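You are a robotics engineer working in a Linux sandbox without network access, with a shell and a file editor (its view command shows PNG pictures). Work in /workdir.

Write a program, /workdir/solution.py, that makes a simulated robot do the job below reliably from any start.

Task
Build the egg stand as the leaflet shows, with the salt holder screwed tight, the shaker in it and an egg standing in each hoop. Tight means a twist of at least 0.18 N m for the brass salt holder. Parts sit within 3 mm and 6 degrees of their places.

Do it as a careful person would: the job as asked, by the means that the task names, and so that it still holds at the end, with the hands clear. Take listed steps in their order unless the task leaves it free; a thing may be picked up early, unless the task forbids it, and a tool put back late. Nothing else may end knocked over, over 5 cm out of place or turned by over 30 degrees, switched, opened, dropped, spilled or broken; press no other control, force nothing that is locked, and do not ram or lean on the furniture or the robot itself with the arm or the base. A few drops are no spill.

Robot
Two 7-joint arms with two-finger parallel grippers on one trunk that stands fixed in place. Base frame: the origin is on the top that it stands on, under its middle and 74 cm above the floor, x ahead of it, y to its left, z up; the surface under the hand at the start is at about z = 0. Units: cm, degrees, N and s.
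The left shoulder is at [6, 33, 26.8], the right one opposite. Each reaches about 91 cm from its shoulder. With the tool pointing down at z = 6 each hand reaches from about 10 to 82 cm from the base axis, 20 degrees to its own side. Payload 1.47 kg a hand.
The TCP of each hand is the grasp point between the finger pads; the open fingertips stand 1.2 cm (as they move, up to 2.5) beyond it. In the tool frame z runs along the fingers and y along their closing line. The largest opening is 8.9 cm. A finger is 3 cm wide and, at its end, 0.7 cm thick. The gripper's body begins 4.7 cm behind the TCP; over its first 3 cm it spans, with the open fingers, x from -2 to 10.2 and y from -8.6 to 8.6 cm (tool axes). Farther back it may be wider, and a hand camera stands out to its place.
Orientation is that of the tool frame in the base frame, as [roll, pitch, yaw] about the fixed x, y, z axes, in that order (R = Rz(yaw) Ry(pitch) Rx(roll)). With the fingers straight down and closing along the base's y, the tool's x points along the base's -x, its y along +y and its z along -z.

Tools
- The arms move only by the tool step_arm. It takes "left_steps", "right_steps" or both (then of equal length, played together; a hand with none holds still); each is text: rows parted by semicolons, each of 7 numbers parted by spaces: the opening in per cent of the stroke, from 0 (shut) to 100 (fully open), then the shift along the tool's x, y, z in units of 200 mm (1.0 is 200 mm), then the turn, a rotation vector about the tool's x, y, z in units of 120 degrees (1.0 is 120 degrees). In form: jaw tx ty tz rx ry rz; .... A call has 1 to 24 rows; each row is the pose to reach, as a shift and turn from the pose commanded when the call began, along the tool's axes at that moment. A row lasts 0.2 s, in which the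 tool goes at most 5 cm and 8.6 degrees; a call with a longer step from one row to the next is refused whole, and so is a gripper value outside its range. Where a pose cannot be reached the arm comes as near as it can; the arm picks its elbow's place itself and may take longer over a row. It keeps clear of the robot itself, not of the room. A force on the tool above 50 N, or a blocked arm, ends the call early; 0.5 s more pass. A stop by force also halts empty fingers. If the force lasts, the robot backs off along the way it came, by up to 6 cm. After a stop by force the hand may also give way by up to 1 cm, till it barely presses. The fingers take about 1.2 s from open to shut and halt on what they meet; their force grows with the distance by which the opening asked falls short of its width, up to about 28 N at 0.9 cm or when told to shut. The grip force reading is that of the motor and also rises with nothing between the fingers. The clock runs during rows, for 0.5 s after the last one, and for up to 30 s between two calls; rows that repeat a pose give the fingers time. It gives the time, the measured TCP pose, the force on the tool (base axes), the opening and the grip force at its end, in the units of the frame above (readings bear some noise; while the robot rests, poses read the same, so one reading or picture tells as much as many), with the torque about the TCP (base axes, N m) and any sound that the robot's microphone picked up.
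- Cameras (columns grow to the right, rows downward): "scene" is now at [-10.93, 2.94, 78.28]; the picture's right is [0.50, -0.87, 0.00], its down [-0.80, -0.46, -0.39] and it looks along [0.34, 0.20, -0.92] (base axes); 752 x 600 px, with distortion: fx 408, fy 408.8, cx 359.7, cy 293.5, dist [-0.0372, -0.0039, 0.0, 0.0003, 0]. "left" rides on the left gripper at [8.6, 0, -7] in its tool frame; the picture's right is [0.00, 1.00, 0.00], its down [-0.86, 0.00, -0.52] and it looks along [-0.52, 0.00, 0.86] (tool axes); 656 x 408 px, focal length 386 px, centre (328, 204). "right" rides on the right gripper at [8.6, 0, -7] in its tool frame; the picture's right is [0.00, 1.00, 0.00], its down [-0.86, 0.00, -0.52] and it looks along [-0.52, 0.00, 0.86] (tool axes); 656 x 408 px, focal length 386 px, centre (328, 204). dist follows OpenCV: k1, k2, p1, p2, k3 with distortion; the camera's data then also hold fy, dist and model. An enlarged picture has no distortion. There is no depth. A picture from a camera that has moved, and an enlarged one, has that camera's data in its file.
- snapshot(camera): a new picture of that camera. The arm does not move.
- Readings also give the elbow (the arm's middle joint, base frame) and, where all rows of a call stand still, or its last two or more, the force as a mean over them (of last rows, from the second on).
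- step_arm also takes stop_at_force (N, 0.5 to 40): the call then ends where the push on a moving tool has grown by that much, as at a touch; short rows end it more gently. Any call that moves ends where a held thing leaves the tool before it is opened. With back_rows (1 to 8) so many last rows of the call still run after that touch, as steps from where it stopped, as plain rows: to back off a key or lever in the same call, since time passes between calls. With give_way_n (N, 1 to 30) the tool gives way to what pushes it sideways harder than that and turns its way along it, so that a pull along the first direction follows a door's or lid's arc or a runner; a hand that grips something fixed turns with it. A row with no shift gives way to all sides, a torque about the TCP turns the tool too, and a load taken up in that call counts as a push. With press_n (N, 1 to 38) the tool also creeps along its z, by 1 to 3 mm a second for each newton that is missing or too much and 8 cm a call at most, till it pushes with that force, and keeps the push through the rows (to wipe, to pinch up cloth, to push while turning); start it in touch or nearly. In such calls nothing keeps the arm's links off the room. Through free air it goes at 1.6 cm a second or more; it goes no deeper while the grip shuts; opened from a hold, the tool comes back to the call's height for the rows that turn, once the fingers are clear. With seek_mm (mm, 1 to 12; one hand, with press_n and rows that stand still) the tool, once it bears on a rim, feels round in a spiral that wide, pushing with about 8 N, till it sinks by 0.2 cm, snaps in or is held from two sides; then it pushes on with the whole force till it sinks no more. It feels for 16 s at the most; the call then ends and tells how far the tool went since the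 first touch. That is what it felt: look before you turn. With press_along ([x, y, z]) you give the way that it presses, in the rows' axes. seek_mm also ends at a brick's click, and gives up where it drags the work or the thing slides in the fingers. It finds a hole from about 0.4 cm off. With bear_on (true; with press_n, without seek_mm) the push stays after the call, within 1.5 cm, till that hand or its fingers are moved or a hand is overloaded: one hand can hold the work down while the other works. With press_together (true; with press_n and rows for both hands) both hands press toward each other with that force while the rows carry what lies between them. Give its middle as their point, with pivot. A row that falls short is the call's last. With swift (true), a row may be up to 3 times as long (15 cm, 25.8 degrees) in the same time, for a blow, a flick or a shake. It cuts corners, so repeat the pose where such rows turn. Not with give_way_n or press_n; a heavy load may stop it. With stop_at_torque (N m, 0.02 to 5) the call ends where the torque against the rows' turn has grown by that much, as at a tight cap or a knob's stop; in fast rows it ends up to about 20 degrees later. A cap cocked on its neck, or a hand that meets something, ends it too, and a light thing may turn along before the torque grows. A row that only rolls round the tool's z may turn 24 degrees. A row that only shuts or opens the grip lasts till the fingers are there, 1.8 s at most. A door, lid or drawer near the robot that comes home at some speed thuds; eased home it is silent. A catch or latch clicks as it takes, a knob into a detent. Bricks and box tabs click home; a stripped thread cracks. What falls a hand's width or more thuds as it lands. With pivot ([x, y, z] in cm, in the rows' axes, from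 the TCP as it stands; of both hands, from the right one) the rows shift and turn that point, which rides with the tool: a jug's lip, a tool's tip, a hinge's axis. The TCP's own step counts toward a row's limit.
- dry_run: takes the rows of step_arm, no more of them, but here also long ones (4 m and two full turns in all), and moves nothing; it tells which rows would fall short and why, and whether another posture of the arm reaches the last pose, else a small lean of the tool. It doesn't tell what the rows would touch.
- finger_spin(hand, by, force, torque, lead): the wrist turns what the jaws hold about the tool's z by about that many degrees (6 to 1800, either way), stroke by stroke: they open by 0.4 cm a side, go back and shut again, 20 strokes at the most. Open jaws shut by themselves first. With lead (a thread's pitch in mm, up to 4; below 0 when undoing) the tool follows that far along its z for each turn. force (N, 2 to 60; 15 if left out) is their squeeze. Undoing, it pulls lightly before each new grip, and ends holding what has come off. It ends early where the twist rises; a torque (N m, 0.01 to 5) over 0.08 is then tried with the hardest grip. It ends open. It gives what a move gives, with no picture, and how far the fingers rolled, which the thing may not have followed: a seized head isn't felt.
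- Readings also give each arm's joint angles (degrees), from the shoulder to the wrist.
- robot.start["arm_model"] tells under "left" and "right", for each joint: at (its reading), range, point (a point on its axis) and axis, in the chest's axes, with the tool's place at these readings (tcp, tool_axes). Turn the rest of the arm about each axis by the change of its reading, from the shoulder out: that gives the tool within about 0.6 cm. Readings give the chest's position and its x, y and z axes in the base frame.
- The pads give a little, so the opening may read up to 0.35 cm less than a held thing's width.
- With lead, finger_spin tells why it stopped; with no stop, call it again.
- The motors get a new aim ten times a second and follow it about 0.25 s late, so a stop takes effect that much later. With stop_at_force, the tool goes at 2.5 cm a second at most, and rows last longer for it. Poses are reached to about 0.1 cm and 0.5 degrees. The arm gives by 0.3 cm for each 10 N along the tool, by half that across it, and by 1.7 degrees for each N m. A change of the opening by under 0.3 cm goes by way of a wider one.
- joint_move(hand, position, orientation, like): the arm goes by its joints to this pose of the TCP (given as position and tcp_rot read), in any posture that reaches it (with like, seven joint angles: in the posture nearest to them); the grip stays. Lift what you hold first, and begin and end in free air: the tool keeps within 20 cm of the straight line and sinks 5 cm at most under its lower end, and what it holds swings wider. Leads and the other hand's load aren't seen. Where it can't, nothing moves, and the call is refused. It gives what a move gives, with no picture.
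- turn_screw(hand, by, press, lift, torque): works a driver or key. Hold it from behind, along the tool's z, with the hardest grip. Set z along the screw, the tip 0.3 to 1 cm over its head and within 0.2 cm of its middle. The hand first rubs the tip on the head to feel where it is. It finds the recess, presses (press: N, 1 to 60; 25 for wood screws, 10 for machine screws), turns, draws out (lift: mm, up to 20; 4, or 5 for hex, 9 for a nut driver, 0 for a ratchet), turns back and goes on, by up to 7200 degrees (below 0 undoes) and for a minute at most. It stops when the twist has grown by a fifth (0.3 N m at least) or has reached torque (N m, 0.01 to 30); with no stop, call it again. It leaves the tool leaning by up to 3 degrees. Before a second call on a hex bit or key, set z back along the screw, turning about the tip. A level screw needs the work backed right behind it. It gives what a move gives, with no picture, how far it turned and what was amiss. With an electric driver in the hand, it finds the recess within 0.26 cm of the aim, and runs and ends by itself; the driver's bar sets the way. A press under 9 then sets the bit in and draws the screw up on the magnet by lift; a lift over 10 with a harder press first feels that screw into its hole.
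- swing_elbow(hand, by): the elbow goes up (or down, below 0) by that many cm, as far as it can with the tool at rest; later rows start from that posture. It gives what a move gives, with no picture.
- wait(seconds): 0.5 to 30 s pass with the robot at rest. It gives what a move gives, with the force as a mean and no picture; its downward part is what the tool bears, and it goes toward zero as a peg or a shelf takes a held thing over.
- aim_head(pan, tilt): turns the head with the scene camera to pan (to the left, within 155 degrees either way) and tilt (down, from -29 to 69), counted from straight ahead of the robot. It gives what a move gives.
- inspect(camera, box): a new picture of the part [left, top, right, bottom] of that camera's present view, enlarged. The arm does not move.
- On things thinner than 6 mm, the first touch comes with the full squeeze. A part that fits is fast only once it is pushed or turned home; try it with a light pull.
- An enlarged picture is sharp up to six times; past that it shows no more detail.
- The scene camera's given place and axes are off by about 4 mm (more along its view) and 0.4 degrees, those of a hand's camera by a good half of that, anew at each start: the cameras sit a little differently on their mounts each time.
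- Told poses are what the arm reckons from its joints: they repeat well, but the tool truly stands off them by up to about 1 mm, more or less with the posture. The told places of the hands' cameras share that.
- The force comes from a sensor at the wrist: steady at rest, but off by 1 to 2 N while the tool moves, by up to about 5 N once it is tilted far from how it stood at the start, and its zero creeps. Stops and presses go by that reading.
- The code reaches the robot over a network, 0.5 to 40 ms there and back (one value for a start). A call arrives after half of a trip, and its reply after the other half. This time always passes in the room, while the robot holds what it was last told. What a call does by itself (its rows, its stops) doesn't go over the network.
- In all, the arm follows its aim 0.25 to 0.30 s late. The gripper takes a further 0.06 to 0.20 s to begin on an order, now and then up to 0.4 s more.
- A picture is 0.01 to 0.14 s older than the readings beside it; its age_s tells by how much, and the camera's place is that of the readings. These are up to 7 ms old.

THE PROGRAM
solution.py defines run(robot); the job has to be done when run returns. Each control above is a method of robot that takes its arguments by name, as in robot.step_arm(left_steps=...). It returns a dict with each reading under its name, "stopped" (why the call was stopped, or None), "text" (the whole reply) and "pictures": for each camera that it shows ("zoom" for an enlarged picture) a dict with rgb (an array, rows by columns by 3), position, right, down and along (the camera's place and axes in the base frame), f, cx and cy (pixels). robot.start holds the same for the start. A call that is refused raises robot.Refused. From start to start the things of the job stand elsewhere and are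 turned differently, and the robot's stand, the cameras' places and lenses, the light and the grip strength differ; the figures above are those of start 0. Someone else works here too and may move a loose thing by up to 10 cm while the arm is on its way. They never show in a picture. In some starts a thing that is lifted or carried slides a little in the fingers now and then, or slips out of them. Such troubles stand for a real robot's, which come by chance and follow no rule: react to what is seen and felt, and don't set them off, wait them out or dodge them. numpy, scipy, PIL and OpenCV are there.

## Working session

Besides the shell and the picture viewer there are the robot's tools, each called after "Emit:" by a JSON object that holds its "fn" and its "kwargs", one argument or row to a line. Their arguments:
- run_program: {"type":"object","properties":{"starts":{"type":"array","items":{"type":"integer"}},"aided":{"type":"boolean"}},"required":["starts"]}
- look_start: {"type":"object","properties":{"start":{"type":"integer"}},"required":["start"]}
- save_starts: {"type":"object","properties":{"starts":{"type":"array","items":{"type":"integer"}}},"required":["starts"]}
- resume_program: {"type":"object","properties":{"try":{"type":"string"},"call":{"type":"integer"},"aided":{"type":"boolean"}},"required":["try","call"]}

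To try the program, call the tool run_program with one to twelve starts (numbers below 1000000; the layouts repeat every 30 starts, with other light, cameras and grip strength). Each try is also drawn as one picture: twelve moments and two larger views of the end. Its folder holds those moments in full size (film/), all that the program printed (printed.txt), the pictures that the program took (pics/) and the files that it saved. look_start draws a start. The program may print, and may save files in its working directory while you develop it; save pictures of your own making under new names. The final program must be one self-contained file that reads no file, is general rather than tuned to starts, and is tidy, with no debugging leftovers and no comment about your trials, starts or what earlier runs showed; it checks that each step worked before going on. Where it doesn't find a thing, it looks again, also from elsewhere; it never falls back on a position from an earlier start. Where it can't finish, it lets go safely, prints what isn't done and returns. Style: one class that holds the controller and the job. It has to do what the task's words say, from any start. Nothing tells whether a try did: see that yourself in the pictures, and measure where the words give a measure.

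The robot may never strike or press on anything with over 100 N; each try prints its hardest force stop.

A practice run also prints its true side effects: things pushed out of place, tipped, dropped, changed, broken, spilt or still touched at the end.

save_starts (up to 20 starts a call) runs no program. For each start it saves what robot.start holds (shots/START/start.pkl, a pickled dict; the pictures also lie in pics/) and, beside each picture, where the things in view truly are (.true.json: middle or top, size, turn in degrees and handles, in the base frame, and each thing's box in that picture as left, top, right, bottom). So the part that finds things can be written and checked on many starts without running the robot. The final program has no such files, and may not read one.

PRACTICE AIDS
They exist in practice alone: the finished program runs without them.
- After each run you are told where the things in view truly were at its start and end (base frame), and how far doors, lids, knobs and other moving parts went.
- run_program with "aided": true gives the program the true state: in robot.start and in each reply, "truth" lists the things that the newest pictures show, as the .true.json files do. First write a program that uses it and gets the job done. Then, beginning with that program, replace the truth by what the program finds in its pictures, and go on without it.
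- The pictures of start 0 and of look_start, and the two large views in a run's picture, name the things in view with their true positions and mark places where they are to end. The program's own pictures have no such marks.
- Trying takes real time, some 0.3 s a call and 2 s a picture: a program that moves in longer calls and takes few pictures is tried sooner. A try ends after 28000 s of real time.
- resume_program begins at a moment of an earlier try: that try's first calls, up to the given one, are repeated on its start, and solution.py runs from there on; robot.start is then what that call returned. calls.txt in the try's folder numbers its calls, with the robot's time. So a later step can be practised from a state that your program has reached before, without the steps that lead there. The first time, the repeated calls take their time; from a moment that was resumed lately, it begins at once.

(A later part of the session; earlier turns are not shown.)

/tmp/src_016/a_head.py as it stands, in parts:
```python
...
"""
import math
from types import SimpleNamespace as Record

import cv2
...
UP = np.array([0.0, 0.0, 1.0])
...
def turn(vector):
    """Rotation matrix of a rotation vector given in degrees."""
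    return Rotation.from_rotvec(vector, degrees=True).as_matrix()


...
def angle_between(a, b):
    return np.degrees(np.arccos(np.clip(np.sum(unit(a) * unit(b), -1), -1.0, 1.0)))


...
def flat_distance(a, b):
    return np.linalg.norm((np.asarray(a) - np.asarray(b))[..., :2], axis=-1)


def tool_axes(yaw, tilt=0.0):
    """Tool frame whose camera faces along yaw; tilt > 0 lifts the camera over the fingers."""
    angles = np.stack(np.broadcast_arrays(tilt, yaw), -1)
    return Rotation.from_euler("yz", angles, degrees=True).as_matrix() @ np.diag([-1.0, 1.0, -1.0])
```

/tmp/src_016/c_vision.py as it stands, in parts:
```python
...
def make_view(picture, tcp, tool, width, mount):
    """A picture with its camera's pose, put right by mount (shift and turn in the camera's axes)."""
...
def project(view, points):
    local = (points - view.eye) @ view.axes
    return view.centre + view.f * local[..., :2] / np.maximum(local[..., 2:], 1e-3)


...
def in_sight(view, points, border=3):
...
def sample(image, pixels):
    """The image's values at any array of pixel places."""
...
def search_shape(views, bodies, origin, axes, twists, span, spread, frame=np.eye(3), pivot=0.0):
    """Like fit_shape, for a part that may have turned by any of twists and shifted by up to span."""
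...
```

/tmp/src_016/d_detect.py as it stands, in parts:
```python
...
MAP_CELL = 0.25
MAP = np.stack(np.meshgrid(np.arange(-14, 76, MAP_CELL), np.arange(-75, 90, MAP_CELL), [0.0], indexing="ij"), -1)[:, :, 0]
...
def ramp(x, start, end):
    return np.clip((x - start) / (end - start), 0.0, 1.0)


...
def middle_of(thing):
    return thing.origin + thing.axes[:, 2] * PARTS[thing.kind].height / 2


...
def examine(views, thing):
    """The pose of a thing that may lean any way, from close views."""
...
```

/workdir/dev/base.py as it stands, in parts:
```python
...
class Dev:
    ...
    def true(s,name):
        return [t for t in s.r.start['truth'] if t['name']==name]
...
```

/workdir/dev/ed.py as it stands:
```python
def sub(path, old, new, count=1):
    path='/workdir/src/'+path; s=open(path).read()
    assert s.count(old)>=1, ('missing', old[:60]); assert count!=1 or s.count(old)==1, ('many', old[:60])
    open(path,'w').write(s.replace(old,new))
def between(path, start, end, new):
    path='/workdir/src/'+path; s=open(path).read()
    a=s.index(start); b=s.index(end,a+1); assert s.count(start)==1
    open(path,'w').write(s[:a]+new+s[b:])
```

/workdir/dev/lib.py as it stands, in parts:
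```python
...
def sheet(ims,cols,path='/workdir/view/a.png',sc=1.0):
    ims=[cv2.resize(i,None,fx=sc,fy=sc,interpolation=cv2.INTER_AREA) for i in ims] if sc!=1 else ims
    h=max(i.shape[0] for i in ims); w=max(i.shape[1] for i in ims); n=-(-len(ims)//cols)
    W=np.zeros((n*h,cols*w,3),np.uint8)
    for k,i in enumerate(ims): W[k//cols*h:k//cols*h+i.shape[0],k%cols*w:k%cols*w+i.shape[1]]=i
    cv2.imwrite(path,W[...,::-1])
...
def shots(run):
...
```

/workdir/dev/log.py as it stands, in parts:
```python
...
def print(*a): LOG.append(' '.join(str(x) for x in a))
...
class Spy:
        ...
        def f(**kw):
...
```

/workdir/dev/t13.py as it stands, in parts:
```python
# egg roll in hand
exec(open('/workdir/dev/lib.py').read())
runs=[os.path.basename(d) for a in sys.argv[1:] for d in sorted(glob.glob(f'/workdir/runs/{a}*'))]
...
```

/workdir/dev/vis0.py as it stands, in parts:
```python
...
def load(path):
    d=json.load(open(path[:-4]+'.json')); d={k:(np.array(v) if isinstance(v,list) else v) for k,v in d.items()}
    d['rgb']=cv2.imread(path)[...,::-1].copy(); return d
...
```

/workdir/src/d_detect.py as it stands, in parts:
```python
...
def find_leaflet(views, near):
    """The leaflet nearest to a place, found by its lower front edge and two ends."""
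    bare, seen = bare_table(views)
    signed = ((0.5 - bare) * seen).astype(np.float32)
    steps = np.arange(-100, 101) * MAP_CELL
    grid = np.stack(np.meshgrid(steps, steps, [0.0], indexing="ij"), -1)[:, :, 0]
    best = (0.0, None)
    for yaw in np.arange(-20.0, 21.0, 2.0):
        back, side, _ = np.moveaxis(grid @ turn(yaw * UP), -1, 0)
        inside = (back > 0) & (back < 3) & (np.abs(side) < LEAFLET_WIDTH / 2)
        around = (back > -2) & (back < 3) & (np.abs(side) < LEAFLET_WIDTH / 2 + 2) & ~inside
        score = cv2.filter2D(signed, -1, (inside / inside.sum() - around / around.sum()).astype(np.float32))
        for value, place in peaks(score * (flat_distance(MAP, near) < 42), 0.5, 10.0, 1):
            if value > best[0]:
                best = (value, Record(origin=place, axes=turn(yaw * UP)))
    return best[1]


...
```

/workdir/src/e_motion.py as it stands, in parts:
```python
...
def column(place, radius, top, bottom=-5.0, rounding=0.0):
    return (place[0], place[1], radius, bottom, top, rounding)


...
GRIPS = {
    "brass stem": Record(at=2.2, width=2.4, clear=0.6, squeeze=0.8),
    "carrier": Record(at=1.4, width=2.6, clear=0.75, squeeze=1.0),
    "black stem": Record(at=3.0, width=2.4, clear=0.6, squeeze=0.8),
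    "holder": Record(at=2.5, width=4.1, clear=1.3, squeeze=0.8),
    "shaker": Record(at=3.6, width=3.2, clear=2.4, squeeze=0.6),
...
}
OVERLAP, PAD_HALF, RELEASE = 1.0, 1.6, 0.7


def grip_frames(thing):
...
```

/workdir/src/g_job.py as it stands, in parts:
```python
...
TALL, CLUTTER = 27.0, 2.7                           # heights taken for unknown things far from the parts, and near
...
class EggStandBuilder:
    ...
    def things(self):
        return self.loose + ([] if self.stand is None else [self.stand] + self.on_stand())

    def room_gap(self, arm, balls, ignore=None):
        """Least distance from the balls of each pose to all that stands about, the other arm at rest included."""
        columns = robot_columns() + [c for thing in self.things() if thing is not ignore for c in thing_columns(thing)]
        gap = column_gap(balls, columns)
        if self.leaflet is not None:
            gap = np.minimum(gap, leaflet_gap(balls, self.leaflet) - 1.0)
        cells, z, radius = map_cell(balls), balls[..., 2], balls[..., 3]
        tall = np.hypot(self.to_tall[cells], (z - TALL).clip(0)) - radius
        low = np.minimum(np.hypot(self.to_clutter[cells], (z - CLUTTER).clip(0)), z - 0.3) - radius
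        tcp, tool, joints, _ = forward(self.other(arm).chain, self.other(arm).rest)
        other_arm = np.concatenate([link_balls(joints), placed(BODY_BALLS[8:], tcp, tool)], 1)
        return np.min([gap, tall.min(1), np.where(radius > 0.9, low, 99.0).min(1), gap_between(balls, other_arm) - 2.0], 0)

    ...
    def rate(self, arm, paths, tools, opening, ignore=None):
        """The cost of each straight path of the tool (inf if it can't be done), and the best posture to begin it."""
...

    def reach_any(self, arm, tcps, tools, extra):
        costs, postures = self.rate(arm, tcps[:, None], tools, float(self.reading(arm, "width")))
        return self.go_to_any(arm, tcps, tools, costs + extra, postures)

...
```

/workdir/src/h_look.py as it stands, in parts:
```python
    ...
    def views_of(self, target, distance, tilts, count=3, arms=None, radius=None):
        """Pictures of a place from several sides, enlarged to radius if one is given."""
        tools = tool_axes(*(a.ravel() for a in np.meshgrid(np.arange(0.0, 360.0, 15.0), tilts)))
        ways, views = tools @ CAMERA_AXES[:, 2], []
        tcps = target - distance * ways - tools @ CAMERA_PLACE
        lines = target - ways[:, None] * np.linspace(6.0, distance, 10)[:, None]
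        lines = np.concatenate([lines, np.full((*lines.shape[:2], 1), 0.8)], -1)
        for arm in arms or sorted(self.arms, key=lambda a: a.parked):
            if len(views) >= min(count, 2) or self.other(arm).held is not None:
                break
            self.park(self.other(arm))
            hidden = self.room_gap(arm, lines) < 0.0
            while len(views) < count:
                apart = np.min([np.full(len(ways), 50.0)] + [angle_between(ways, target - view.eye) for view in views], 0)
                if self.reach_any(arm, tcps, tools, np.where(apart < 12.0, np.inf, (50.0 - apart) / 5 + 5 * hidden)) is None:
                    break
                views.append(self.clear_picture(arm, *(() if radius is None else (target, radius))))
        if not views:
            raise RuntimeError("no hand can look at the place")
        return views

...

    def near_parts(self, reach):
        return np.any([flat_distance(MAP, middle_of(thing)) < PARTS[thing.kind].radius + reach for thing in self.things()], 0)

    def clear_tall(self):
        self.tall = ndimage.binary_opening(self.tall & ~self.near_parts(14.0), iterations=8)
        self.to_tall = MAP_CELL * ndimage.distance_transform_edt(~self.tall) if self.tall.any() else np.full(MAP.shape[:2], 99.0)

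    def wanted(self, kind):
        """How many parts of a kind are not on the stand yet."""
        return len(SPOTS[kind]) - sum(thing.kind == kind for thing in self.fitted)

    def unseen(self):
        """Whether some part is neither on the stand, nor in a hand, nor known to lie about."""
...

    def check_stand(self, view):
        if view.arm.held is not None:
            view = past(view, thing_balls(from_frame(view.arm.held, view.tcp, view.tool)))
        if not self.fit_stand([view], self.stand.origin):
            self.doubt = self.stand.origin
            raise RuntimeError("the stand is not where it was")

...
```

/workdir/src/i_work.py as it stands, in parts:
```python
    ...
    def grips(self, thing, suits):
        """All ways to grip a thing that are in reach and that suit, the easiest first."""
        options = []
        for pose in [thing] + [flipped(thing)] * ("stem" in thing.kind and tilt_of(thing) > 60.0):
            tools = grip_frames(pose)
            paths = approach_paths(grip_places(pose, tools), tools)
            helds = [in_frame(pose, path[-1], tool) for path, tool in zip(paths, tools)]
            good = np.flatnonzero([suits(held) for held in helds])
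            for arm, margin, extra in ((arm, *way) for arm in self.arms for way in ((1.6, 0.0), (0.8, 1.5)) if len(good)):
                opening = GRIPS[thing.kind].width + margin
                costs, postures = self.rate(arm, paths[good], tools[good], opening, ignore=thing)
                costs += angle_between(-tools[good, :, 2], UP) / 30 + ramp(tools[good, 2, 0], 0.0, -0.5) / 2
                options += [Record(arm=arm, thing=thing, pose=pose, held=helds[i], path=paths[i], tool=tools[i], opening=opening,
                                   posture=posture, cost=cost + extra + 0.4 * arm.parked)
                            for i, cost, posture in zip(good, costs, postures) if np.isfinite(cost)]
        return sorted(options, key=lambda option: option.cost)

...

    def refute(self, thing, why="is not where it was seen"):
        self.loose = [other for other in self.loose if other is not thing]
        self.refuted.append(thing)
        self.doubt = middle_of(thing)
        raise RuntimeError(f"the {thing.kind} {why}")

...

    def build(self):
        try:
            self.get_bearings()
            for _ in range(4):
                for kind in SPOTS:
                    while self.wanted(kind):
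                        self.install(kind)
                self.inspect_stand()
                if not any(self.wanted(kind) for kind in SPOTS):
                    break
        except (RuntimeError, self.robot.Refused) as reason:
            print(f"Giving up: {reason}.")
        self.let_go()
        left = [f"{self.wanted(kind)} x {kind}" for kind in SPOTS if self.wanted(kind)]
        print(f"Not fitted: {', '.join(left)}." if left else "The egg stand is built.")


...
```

```bash
cd /workdir && cat dev/lib.py; ls shots | head -40; ls shots/0 shots/0/pics; python3 -c "
import json;d=json.load(open('shots/0/pics/000_scene.true.json'));print(json.dumps(d)[:1500])"
```

```text
import glob,json,sys,pickle,os
src=''.join(open(f).read() for f in sorted(glob.glob('/workdir/src/[a-e]_*.py')))
exec(compile(src,'lib_src','exec'))
np.set_printoptions(precision=3,suppress=True,linewidth=170)
def loadpic(path):
    d=json.load(open(path[:-4]+'.json')); d={k:(np.array(v) if isinstance(v,list) else v) for k,v in d.items()}
    d['rgb']=cv2.imread(path)[...,::-1].copy(); return d
def loadview(path,width=8.89,mount=np.zeros(6)):
    p=loadpic(path); A=np.stack([p[k] for k in ('right','down','along')],1); R=Rotation.from_matrix(A@CAMERA_AXES.T).as_matrix()
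    return make_view(p,p['position']-R@CAMERA_PLACE,R,width,mount)
def draw(view,items,img=None,spacing=5):
    im=(255*(view.rgb/255)**0.75).astype(np.uint8).copy() if img is None else img
    for bodies,o,A in items:
        e=visible_edges(view,bodies,o,A,spacing)
        for u,v in e.pixels: cv2.circle(im,(int(round(u*8)),int(round(v*8))),6,(0,255,0),-1,cv2.LINE_AA,3)
    return im
def sheet(ims,cols,path='/workdir/view/a.png',sc=1.0):
    ims=[cv2.resize(i,None,fx=sc,fy=sc,interpolation=cv2.INTER_AREA) for i in ims] if sc!=1 else ims
    h=max(i.shape[0] for i in ims); w=max(i.shape[1] for i in ims); n=-(-len(ims)//cols)
    W=np.zeros((n*h,cols*w,3),np.uint8)
    for k,i in enumerate(ims): W[k//cols*h:k//cols*h+i.shape[0],k%cols*w:k%cols*w+i.shape[1]]=i
    cv2.imwrite(path,W[...,::-1])
NAMES={'egg stand foot':'foot','short brass stem':'brass stem','egg carrier':'carrier','long black stem':'black stem','brass salt holder':'holder','blue salt shaker':'shaker','boiled egg':'egg'}
def surveys(pat='runs/*/survey.pkl'):
    for f in sorted(glob.glob('/workdir/'+pat)):
        d=pickle.load(open(f,'rb')); s=int(f.split('start')[-1].split('/')[0]); T=[]
        for t in d['truth']:
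            if not any(u['name']==t['name'] and flat_distance(u['centre'],t['centre'])<1 for u in T): T.append(t)
        vs=[]
        for v in d['views']:
            w=make_view(v['pic'],np.array(v['tcp']),Rotation.from_euler('xyz',v['rot'],degrees=True).as_matrix(),8.89,np.zeros(6)); w.hand=v['hand']; w.q=v['q']; vs.append(w)
        yield s,vs,T,d
def shots(run):
    out=[]
    for d in pickle.load(open(glob.glob(f'/workdir/runs/{run}*/shots.pkl')[0],'rb')):
        v=make_view(d['pic'],d['tcp'],d['tool'],d['width'],d['mount']); v.d=Record(**d)
        for k in ('held','stand'):
            if d[k]: setattr(v.d,k,Record(**d[k]))
        v.d.fitted=[Record(**t) for t in d['fitted']]; v.d.loose=[Record(**t) for t in d['loose']]
        out.append(v)
    return out
def crop(view,items,at,rad,size=420,gamma=0.7,spacing=4):
    c=project(view,np.array(at,float)); r=rad*view.f/np.linalg.norm(at-view.eye); k=size/2/r
    M=np.array([[k,0,size/2-k*c[0]],[0,k,size/2-k*c[1]]])
    im=cv2.warpAffine((255*(view.rgb/255)**gamma).astype(np.uint8),M,(size,size),flags=cv2.INTER_CUBIC)
    for bodies,o,A in items:
        e=visible_edges(view,bodies,o,A,spacing)
        for u,v in e.pixels@M[:,:2].T+M[:,2]: cv2.circle(im,(int(round(u*8)),int(round(v*8))),7,(0,255,0),-1,cv2.LINE_AA,3)
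    return im
def thing_from(t):
    k=NAMES[t['name']]; A=turn(t['yaw']*UP)
    if t['tilt']>5: A=turn(t['yaw']*UP)@turn([0,t['tilt'],0.])
    off=t['tilt']>5 or t['centre'][2]>3.1 and k=='egg'
    return Record(kind=k,axes=A,origin=np.array(t['centre'])*[1,1,1 if off else 0]-(A[:,2]*PARTS[k].height/2 if off else 0))
def calibrated(only=()):
    for s,vs,T,d in surveys():
        if only and s not in only: continue
        path=f'/tmp/mount{s}.pkl'
        if os.path.exists(path): M=pickle.load(open(path,'rb'))
        else:
            th=[thing_from(t) for t in T if t['name'] in NAMES and t['tilt']<5]
            B=[Record(**{**vars(b),'at':t.origin+t.axes@b.at}) for t in th for b in PARTS[t.kind].bodies]; M={}
            for h in HANDS:
                M[h]=np.zeros(6)
                for reach in (1.0,0.4): fit_shape([v for v in vs if v.hand==h],B,np.zeros(3),np.eye(3),[0.03]*3+[0]*3,reach,mount=M[h])
            pickle.dump(M,open(path,'wb'))
        for h in HANDS:
            w=table_colour([v for v in vs if v.hand==h])
            for v in vs:
                if v.hand==h: paint(v,w); set_mount(v,M[h])
        yield s,vs,T,d
0
1
10
11
12
13
14
15
16
17
18
19
2
20
21
22
23
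24
25
26
27
28
29
3
4
5
6
7
8
9
shots/0:
pics
start.pkl

shots/0/pics:
000_left.json
000_left.png
000_left.true.json
000_right.json
000_right.png
000_right.true.json
000_scene.json
000_scene.png
000_scene.true.json
{"time_s": 0.0, "things": [{"name": "egg stand foot", "centre": [24.3, 9.6, 6.5], "size": [13.5, 13.5, 12.9], "yaw": -88.0, "tilt": 0, "foot_top_z": [0.0, 12.9], "box": [384, 261, 449, 320]}, {"name": "short brass stem", "centre": [12.3, 9.5, 1.7], "size": [2.3, 2.3, 3.4], "yaw": -12.0, "tilt": 0, "foot_top_z": [0.0, 3.4], "box": [383, 328, 396, 344]}, {"name": "egg carrier", "centre": [24.4, -9.0, 0.9], "size": [16.9, 15.2, 1.8], "yaw": 178.0, "tilt": 0, "foot_top_z": [0.0, 1.8], "box": [456, 297, 540, 371]}, {"name": "long black stem", "centre": [6.5, 10.5, 2.3], "size": [2.3, 2.3, 4.6], "yaw": -70.0, "tilt": 0, "foot_top_z": [0.0, 4.6], "box": [364, 349, 378, 367]}, {"name": "blue salt shaker", "centre": [11.2, -2.1, 3.2], "size": [3.2, 3.2, 6.3], "yaw": -179.0, "tilt": 0, "foot_top_z": [0.0, 6.3], "box": [430, 357, 452, 380]}, {"name": "boiled egg", "centre": [20.5, 20.8, 2.9], "size": [4.4, 4.4, 5.7], "yaw": 166.0, "tilt": 0, "foot_top_z": [0.0, 5.7], "box": [350, 264, 372, 287]}, {"name": "boiled egg", "centre": [-1.3, 18.8, 2.9], "size": [4.4, 4.4, 5.7], "yaw": 107.0, "tilt": 0, "foot_top_z": [0.0, 5.7], "box": [300, 359, 323, 382]}, {"name": "boiled egg", "centre": [10.5, 19.4, 2.9], "size": [4.4, 4.4, 5.7], "yaw": 129.0, "tilt": 0, "foot_top_z": [0.0, 5.7], "box": [331, 306, 352, 329]}, {"name": "brass salt holder", "centre": [9.8, -12.1, 1.8], "size": [4.1, 4.1, 3.6], "yaw": -61.0, "tilt": 0, "foot_top_z": [0.0, 3.6], "box": [474, 390, 500, 415]}, {"name": "egg stan
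```

```bash
cd /workdir && rm -f view/a.png && cat > dev/t14.py <<'EOF'
# the leaflet's face in every layout
exec(open('/workdir/dev/lib.py').read())
import re
out={}
for d in sorted(glob.glob('/workdir/runs/01[467]_*')):
    s=int(d.split('start')[-1])%30
    if s in out: continue
    S=pickle.load(open(d+'/shots.pkl','rb'))
    leaf=[x['leaflet'] for x in S if x['leaflet']][0]; L=Record(**leaf)
    u,v=np.meshgrid(np.linspace(21,-21,420),np.linspace(1,0,300))
    P=L.origin+np.stack([v*LEAFLET_LEAN,u,v*LEAFLET_HEIGHT],-1)@L.axes.T
    best=None
    for x in S[:7]:
        w=make_view(x['pic'],x['tcp'],x['tool'],x['width'],x['mount'])
        ok=in_sight(w,P[::10,::10]).mean()
        if best is None or ok>best[0]: best=(ok,w)
    w=best[1]; im=sample(w.rgb,project(w,P)); im=(im*(230/np.percentile(im,90))).clip(0,255).astype(np.uint8)
    cv2.putText(im,str(s),(5,25),0,0.9,(255,0,0),2); out[s]=im; print(s,round(best[0],2),end='; ')
sheet([out[k] for k in sorted(out)],5,sc=0.8)
EOF
python3 dev/t14.py
```

```text
0 0.78; 1 0.58; 2 0.58; 3 0.59; 5 0.57; 7 0.42; 10 0.54; 12 0.56; 13 0.61; 14 0.56; 15 0.58; 16 0.58; 17 0.54; 18 0.58; 4 0.66; 6 0.54; 8 0.65; 9 0.67; 19 0.63; 20 0.5; 21 0.55; 23 0.55; 24 0.57; 25 0.58; 26 0.44; 27 0.55; 28 0.47; 29 0.69; 11 0.45; 
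```

View /workdir/view/a.png

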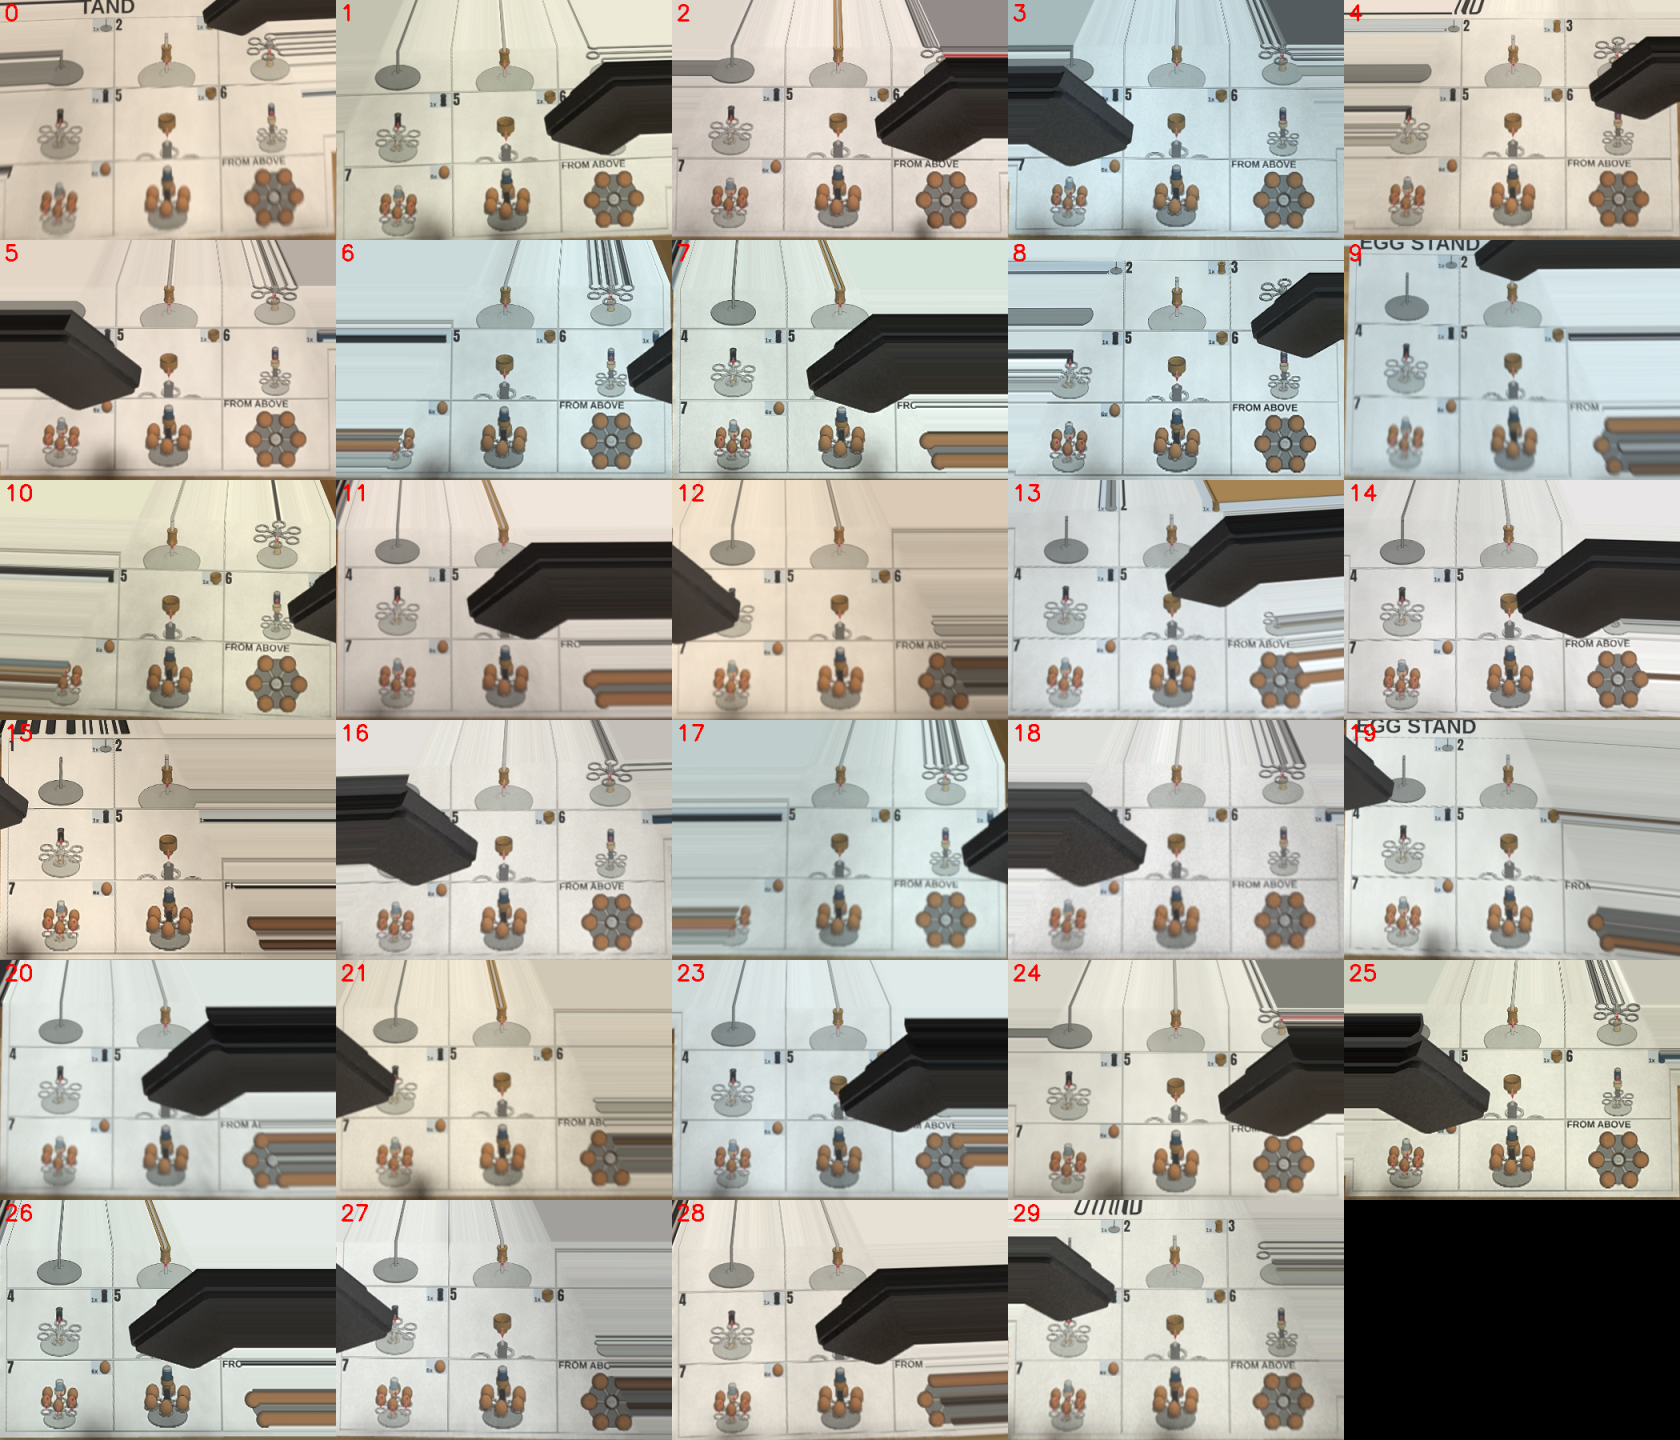

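```bash
cd /workdir && awk 'length>120{print FILENAME":"FNR": "length": "$0}' src/*.py | cut -c1-200; python3 - <<'EOF'
import ast,glob,re,collections
src=''.join(open(f).read() for f in sorted(glob.glob('/workdir/src/*.py')))
t=ast.parse(src)
words=collections.Counter(re.findall(r'[A-Za-z_]\w*',src))
for n in ast.walk(t):
    if isinstance(n,ast.FunctionDef):
        if words[n.name]<2: print('unused def',n.name)
        stored={x.id for x in ast.walk(n) if isinstance(x,ast.Name) and isinstance(x.ctx,ast.Store)}|{a.arg for a in n.args.args}
        loaded={x.id for x in ast.walk(n) if isinstance(x,ast.Name) and isinstance(x.ctx,ast.Load)}
        for v in stored-loaded-{'_','self'}: print('unused local',n.name,v)
for n in t.body:
    if isinstance(n,ast.Assign):
        for x in ast.walk(n):
            if isinstance(x,ast.Name) and isinstance(x.ctx,ast.Store) and words[x.id]<2: print('unused const',x.id)
print([n.name for n in ast.walk(t) if isinstance(n,ast.FunctionDef) and not ast.get_docstring(n)])
EOF
```

```text
src/d_detect.py:8: 122: MAP = np.stack(np.meshgrid(np.arange(-14, 76, MAP_CELL), np.arange(-75, 90, MAP_CELL), [0.0], indexing="ij"), -1)[:, :, 0]
src/d_detect.py:208: 130:     return Record(**{**vars(thing), "origin": middle + shift + rotation @ (thing.origin - middle), "axes": rotation @ thing.axes})
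src/d_detect.py:254: 127:     leans = [turn(way * UP) @ turn([0.0, lean, 0.0]) for lean in (35.0, 65.0, 90.0, 120.0, 150.0) for way in range(0, 360, 45)]
src/d_detect.py:256: 125:     poses = [thing] + [Record(kind=thing.kind, origin=middle - half * axes[:, 2], axes=axes) for axes in [np.eye(3)] + leans]
src/e_motion.py:132: 127:         return [column(thing.origin, radius, z + top) for radius, top in ((6.75, 1.0), (5.2, 1.6), (3.2, 2.2), (0.4, ROD_TOP))]
src/g_job.py:144: 123:         return np.min([gap, tall.min(1), np.where(radius > 0.9, low, 99.0).min(1), gap_between(balls, other_arm) - 2.0], 0)
src/g_job.py:236: 127:         postures = np.concatenate([np.linspace(a, b, 2 + int(np.abs(b - a)[:6].max() / 60))[1:] for a, b in zip(way, way[1:])])
src/g_job.py:272: 123:             if self.reach_any(arm, places, tool_axes(side * np.array([-20.0, -40.0, -90.0])), np.array([0, 2, 3])) is None:
src/h_look.py:10: 123:             camera = Record(eye=tcp + tool @ CAMERA_PLACE, axes=tool @ CAMERA_AXES, f=CAMERA_FOCAL, centre=CAMERA_SIZE / 2)
src/h_look.py:40: 122:                 apart = np.min([np.full(len(ways), 50.0)] + [angle_between(ways, target - view.eye) for view in views], 0)
src/h_look.py:41: 125:                 if self.reach_any(arm, tcps, tools, np.where(apart < 12.0, np.inf, (50.0 - apart) / 5 + 5 * hidden)) is None:
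src/h_look.py:120: 126:         return np.any([flat_distance(MAP, middle_of(thing)) < PARTS[thing.kind].radius + reach for thing in self.things()], 0)
src/h_look.py:124: 129:         self.to_tall = MAP_CELL * ndimage.distance_transform_edt(~self.tall) if self.tall.any() else np.full(MAP.shape[:2], 99.0)
src/h_look.py:183: 121:             fit = max(fit, search_shape(views, bodies, origin, self.stand.axes, twists, 1.5, spread), key=lambda f: f[2])
src/h_look.py:214: 122:         searches = [(spins, 0.7, 0.85, 0.03), (pitches, 0.7, 0.55, 0.2)] + [(rolls, 5.0, 0.8, 0.2)] * (held.kind == "egg")
src/i_work.py:38: 122:             for arm, margin, extra in ((arm, *way) for arm in self.arms for way in ((1.6, 0.0), (0.8, 1.5)) if len(good)):
src/i_work.py:42: 129:                 options += [Record(arm=arm, thing=thing, pose=pose, held=helds[i], path=paths[i], tool=tools[i], opening=opening,
src/i_work.py:68: 123:         """A plan to take a part of this kind: to the stand if that is easy enough, else to a better place on the table."""
src/i_work.py:98: 127:         seen = examine(self.views_of(middle_of(thing), 19.0, [-15.0, 0.0, 15.0], radius=PARTS[thing.kind].radius + 2.5), thing)
src/i_work.py:104: 126:         """Checks in a close view that a thing is as the plan has it, and notes what differs; tells whether the plan holds."""
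unused def __init__
['unit', 'wrap', 'heading', 'bearing', 'angle_between', 'flat_distance', 'stem_body', 'egg_body', 'is_inside', 'set_mount', 'project', 'ray', 'behind_fingers', 'in_sight', 'ramp', 'leaflet_corners', 'on_robot', 'pooled_map', 'map_cell', 'middle_of', 'tilt_of', 'flipped', 'arm_chain', 'joint_room', 'column', 'thing_columns', 'from_frame', 'on_rod', 'run', '__init__', 'reading', 'pose', 'other', 'set_jaws', 'can_glide', 'on_stand', 'things', 'reach_any', 'near_parts', 'clear_tall', 'check_stand', 'refute', 'underside', 'build']
```

```bash
cd /workdir && cat > /tmp/e2.py <<'EOF'
exec(open('dev/ed.py').read())
sub('d_detect.py','''MAP = np.stack(np.meshgrid(np.arange(-14, 76, MAP_CELL), np.arange(-75, 90, MAP_CELL), [0.0], indexing="ij"), -1)[:, :, 0]
''','''MAP = level_grid(np.arange(-14, 76, MAP_CELL), np.arange(-75, 90, MAP_CELL))
''')
sub('d_detect.py','''    grid = np.stack(np.meshgrid(steps, steps, [0.0], indexing="ij"), -1)[:, :, 0]
''','''    grid = level_grid(steps, steps)
''')
sub('a_head.py','''def tool_axes(''','''def level_grid(xs, ys):
    return np.stack(np.meshgrid(xs, ys, [0.0], indexing="ij"), -1)[:, :, 0]


def tool_axes(''')
sub('d_detect.py','''    return Record(**{**vars(thing), "origin": middle + shift + rotation @ (thing.origin - middle), "axes": rotation @ thing.axes})
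''','''    origin = middle + shift + rotation @ (thing.origin - middle)
    return Record(**{**vars(thing), "origin": origin, "axes": rotation @ thing.axes})
''')
sub('d_detect.py','''    leans = [turn(way * UP) @ turn([0.0, lean, 0.0]) for lean in (35.0, 65.0, 90.0, 120.0, 150.0) for way in range(0, 360, 45)]
''','''    leans = [np.eye(3)] + [turn(way * UP) @ turn([0.0, lean, 0.0])
                           for lean in (35.0, 65.0, 90.0, 120.0, 150.0) for way in range(0, 360, 45)]
''')
sub('d_detect.py','for axes in [np.eye(3)] + leans]','for axes in leans]')
sub('e_motion.py','''        return [column(thing.origin, radius, z + top) for radius, top in ((6.75, 1.0), (5.2, 1.6), (3.2, 2.2), (0.4, ROD_TOP))]
''','''        steps = ((6.75, 1.0), (5.2, 1.6), (3.2, 2.2), (0.4, ROD_TOP))
        return [column(thing.origin, radius, z + top) for radius, top in steps]
''')
sub('g_job.py','''        low = np.minimum(np.hypot(self.to_clutter[cells], (z - CLUTTER).clip(0)), z - 0.3) - radius
''','''        low = np.minimum(np.hypot(self.to_clutter[cells], (z - CLUTTER).clip(0)), z - 0.3) - radius
        low = np.where(radius > 0.9, low, 99.0)     # the fingers may go in among low things
''')
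sub('g_job.py','np.where(radius > 0.9, low, 99.0).min(1), gap_between','low.min(1), gap_between')
sub('g_job.py','''        postures = np.concatenate([np.linspace(a, b, 2 + int(np.abs(b - a)[:6].max() / 60))[1:] for a, b in zip(way, way[1:])])
''','''        legs = [np.linspace(a, b, 2 + int(np.abs(b - a)[:6].max() / 60))[1:] for a, b in zip(way, way[1:])]
        postures = np.concatenate(legs)
''')
sub('g_job.py','''            if self.reach_any(arm, places, tool_axes(side * np.array([-20.0, -40.0, -90.0])), np.array([0, 2, 3])) is None:
''','''            tools = tool_axes(side * np.array([-20.0, -40.0, -90.0]))
            if self.reach_any(arm, places, tools, np.array([0, 2, 3])) is None:
''')
sub('h_look.py','''            camera = Record(eye=tcp + tool @ CAMERA_PLACE, axes=tool @ CAMERA_AXES, f=CAMERA_FOCAL, centre=CAMERA_SIZE / 2)
''','''            camera = Record(eye=tcp + tool @ CAMERA_PLACE, axes=tool @ CAMERA_AXES, f=CAMERA_FOCAL,
                            centre=CAMERA_SIZE / 2)
''')
between('h_look.py','''            while len(views) < count:
''','''                views.append(self.clear''','''            while len(views) < count:
                apart = np.min([np.full(len(ways), 50.0)] + [angle_between(ways, target - v.eye) for v in views], 0)
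                costs = np.where(apart < 12.0, np.inf, (50.0 - apart) / 5 + 5 * hidden)
                if self.reach_any(arm, tcps, tools, costs) is None:
                    break
''')
between('h_look.py','    def near_parts(self','    def wanted(self','''    def near_parts(self, reach):
        """Where the map is within reach of some part of the job."""
        return np.any([flat_distance(MAP, middle_of(t)) < PARTS[t.kind].radius + reach for t in self.things()], 0)

    def clear_tall(self):
        """Takes what lies near the job's parts off the map of tall things."""
        self.tall = ndimage.binary_opening(self.tall & ~self.near_parts(14.0), iterations=8)
        self.to_tall = np.full(MAP.shape[:2], 99.0)
        if self.tall.any():
            self.to_tall = MAP_CELL * ndimage.distance_transform_edt(~self.tall)

''')
sub('h_look.py','''            fit = max(fit, search_shape(views, bodies, origin, self.stand.axes, twists, 1.5, spread), key=lambda f: f[2])
''','''            moved_fit = search_shape(views, bodies, origin, self.stand.axes, twists, 1.5, spread)
            fit = max(fit, moved_fit, key=lambda f: f[2])
''')
sub('h_look.py','''        searches = [(spins, 0.7, 0.85, 0.03), (pitches, 0.7, 0.55, 0.2)] + [(rolls, 5.0, 0.8, 0.2)] * (held.kind == "egg")
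''','''        searches = [(spins, 0.7, 0.85, 0.03), (pitches, 0.7, 0.55, 0.2)]
        if held.kind == "egg":
            searches.append((rolls, 5.0, 0.8, 0.2))
''')
between('i_work.py','''            for arm, margin, extra in''','''        return sorted(options''','''            for arm, (margin, extra) in product(self.arms, OPENINGS) if len(good) else ():
                opening = GRIPS[thing.kind].width + margin
                costs, postures = self.rate(arm, paths[good], tools[good], opening, ignore=thing)
                costs += angle_between(-tools[good, :, 2], UP) / 30 + ramp(tools[good, 2, 0], 0.0, -0.5) / 2
                options += [Record(arm=arm, thing=thing, pose=pose, held=helds[i], path=paths[i], tool=tools[i],
                                   opening=opening, posture=posture, cost=cost + extra + 0.4 * arm.parked)
                            for i, cost, posture in zip(good, costs, postures) if np.isfinite(cost)]
''')
sub('a_head.py','import math\n','import math\nfrom itertools import product\n')
sub('e_motion.py','''OVERLAP, PAD_HALF, RELEASE = 1.0, 1.6, 0.7
''','''OVERLAP, PAD_HALF, RELEASE = 1.0, 1.6, 0.7
OPENINGS = ((1.6, 0.0), (0.8, 1.5))     # how much wider than a part the fingers may come in, and at what cost
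''')
sub('i_work.py','"""A plan to take a part of this kind: to the stand if that is easy enough, else to a better place on the table."""','"""A plan to take a part of this kind: to the stand if that is easy, else to a better place on the table."""')
sub('i_work.py','''        seen = examine(self.views_of(middle_of(thing), 19.0, [-15.0, 0.0, 15.0], radius=PARTS[thing.kind].radius + 2.5), thing)
''','''        views = self.views_of(middle_of(thing), 19.0, [-15.0, 0.0, 15.0], radius=PARTS[thing.kind].radius + 2.5)
        seen = examine(views, thing)
''')
sub('i_work.py','"""Checks in a close view that a thing is as the plan has it, and notes what differs; tells whether the plan holds."""','"""Compares a thing with the plan in a close view and notes what differs; tells whether the plan holds."""')
sub('i_work.py','''    def refute(self, thing, why="is not where it was seen"):
''','''    def refute(self, thing, why="is not where it was seen"):
        """Drops a sighting and asks for another look at its place."""
''')
sub('i_work.py','''    def build(self):
''','''    def build(self):
        """Does the whole job, and prints how far it got."""
''')
sub('h_look.py','''    def check_stand(self, view):
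''','''    def check_stand(self, view):
        """Makes sure in a close view that the stand is still about where it was."""
''')
sub('g_job.py','''    def reach_any(self, arm, tcps, tools, extra):
''','''    def reach_any(self, arm, tcps, tools, extra):
        """Goes to the handiest of some poses, each with an extra cost; gives its index, or None."""
''')
EOF
python3 /tmp/e2.py && awk 'length>120{print FILENAME":"FNR": "length": "$0}' src/*.py; cat src/*.py dev/log.py > solution.py && python3 -c "
import ast;ast.parse(open('solution.py').read())" && time python3 dev/plan_sim.py 1 4 17 2>&1 | tail -12
```

```text
4 1 38s foot 39,22 braL3.4 carL1.9 blaR2.4 holL2.4 shaR1.5 eggR1.8 eggL2.1 eggR3.6 eggL3.1 eggL4.6 eggL9.2VIA eggL3.1
17 1 22s foot 44,36 braR3.0 carL2.0 blaL2.8 holL1.4 shaR2.9 eggL2.4 eggR4.5 eggL4.0 eggL1.9 eggR2.8 eggL2.7
real	1m0.945s
user	0m58.717s
sys	0m2.318s
```

```bash
cd /workdir && grep -h -o "^Setback: .*" runs/01[467]_*/log.txt | sed 's/[0-9.-]\+//g' | sort | uniq -c | sort -rn | cut -c1-150; grep -l "slipped" runs/0*/log.txt
```

```text
      3 Setback: the egg is not where it was seen
      3 Setback: the egg does not go down
      3 Setback: the brass stem is not where it was seen
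      2 Setback: the black stem is not where it was seen
      1 Setback: the stand is not where it was
      1 Setback: the shaker is not where it was seen
      1 Setback: the holder slipped out of the fingers
      1 Setback: the holder is not where it was seen
      1 Setback: the hand met something while it brought the egg
      1 Setback: the hand met something on its way to the egg
      1 Setback: the fingers did not close on the shaker
      1 Setback: the fingers did not close on the holder
      1 Setback: the fingers did not close on the egg
      1 Setback: the carrier slipped out of the fingers
      1 Setback: the carrier can't be taken where it was seen
runs/016_start8/log.txt
runs/016_start9/log.txt
```

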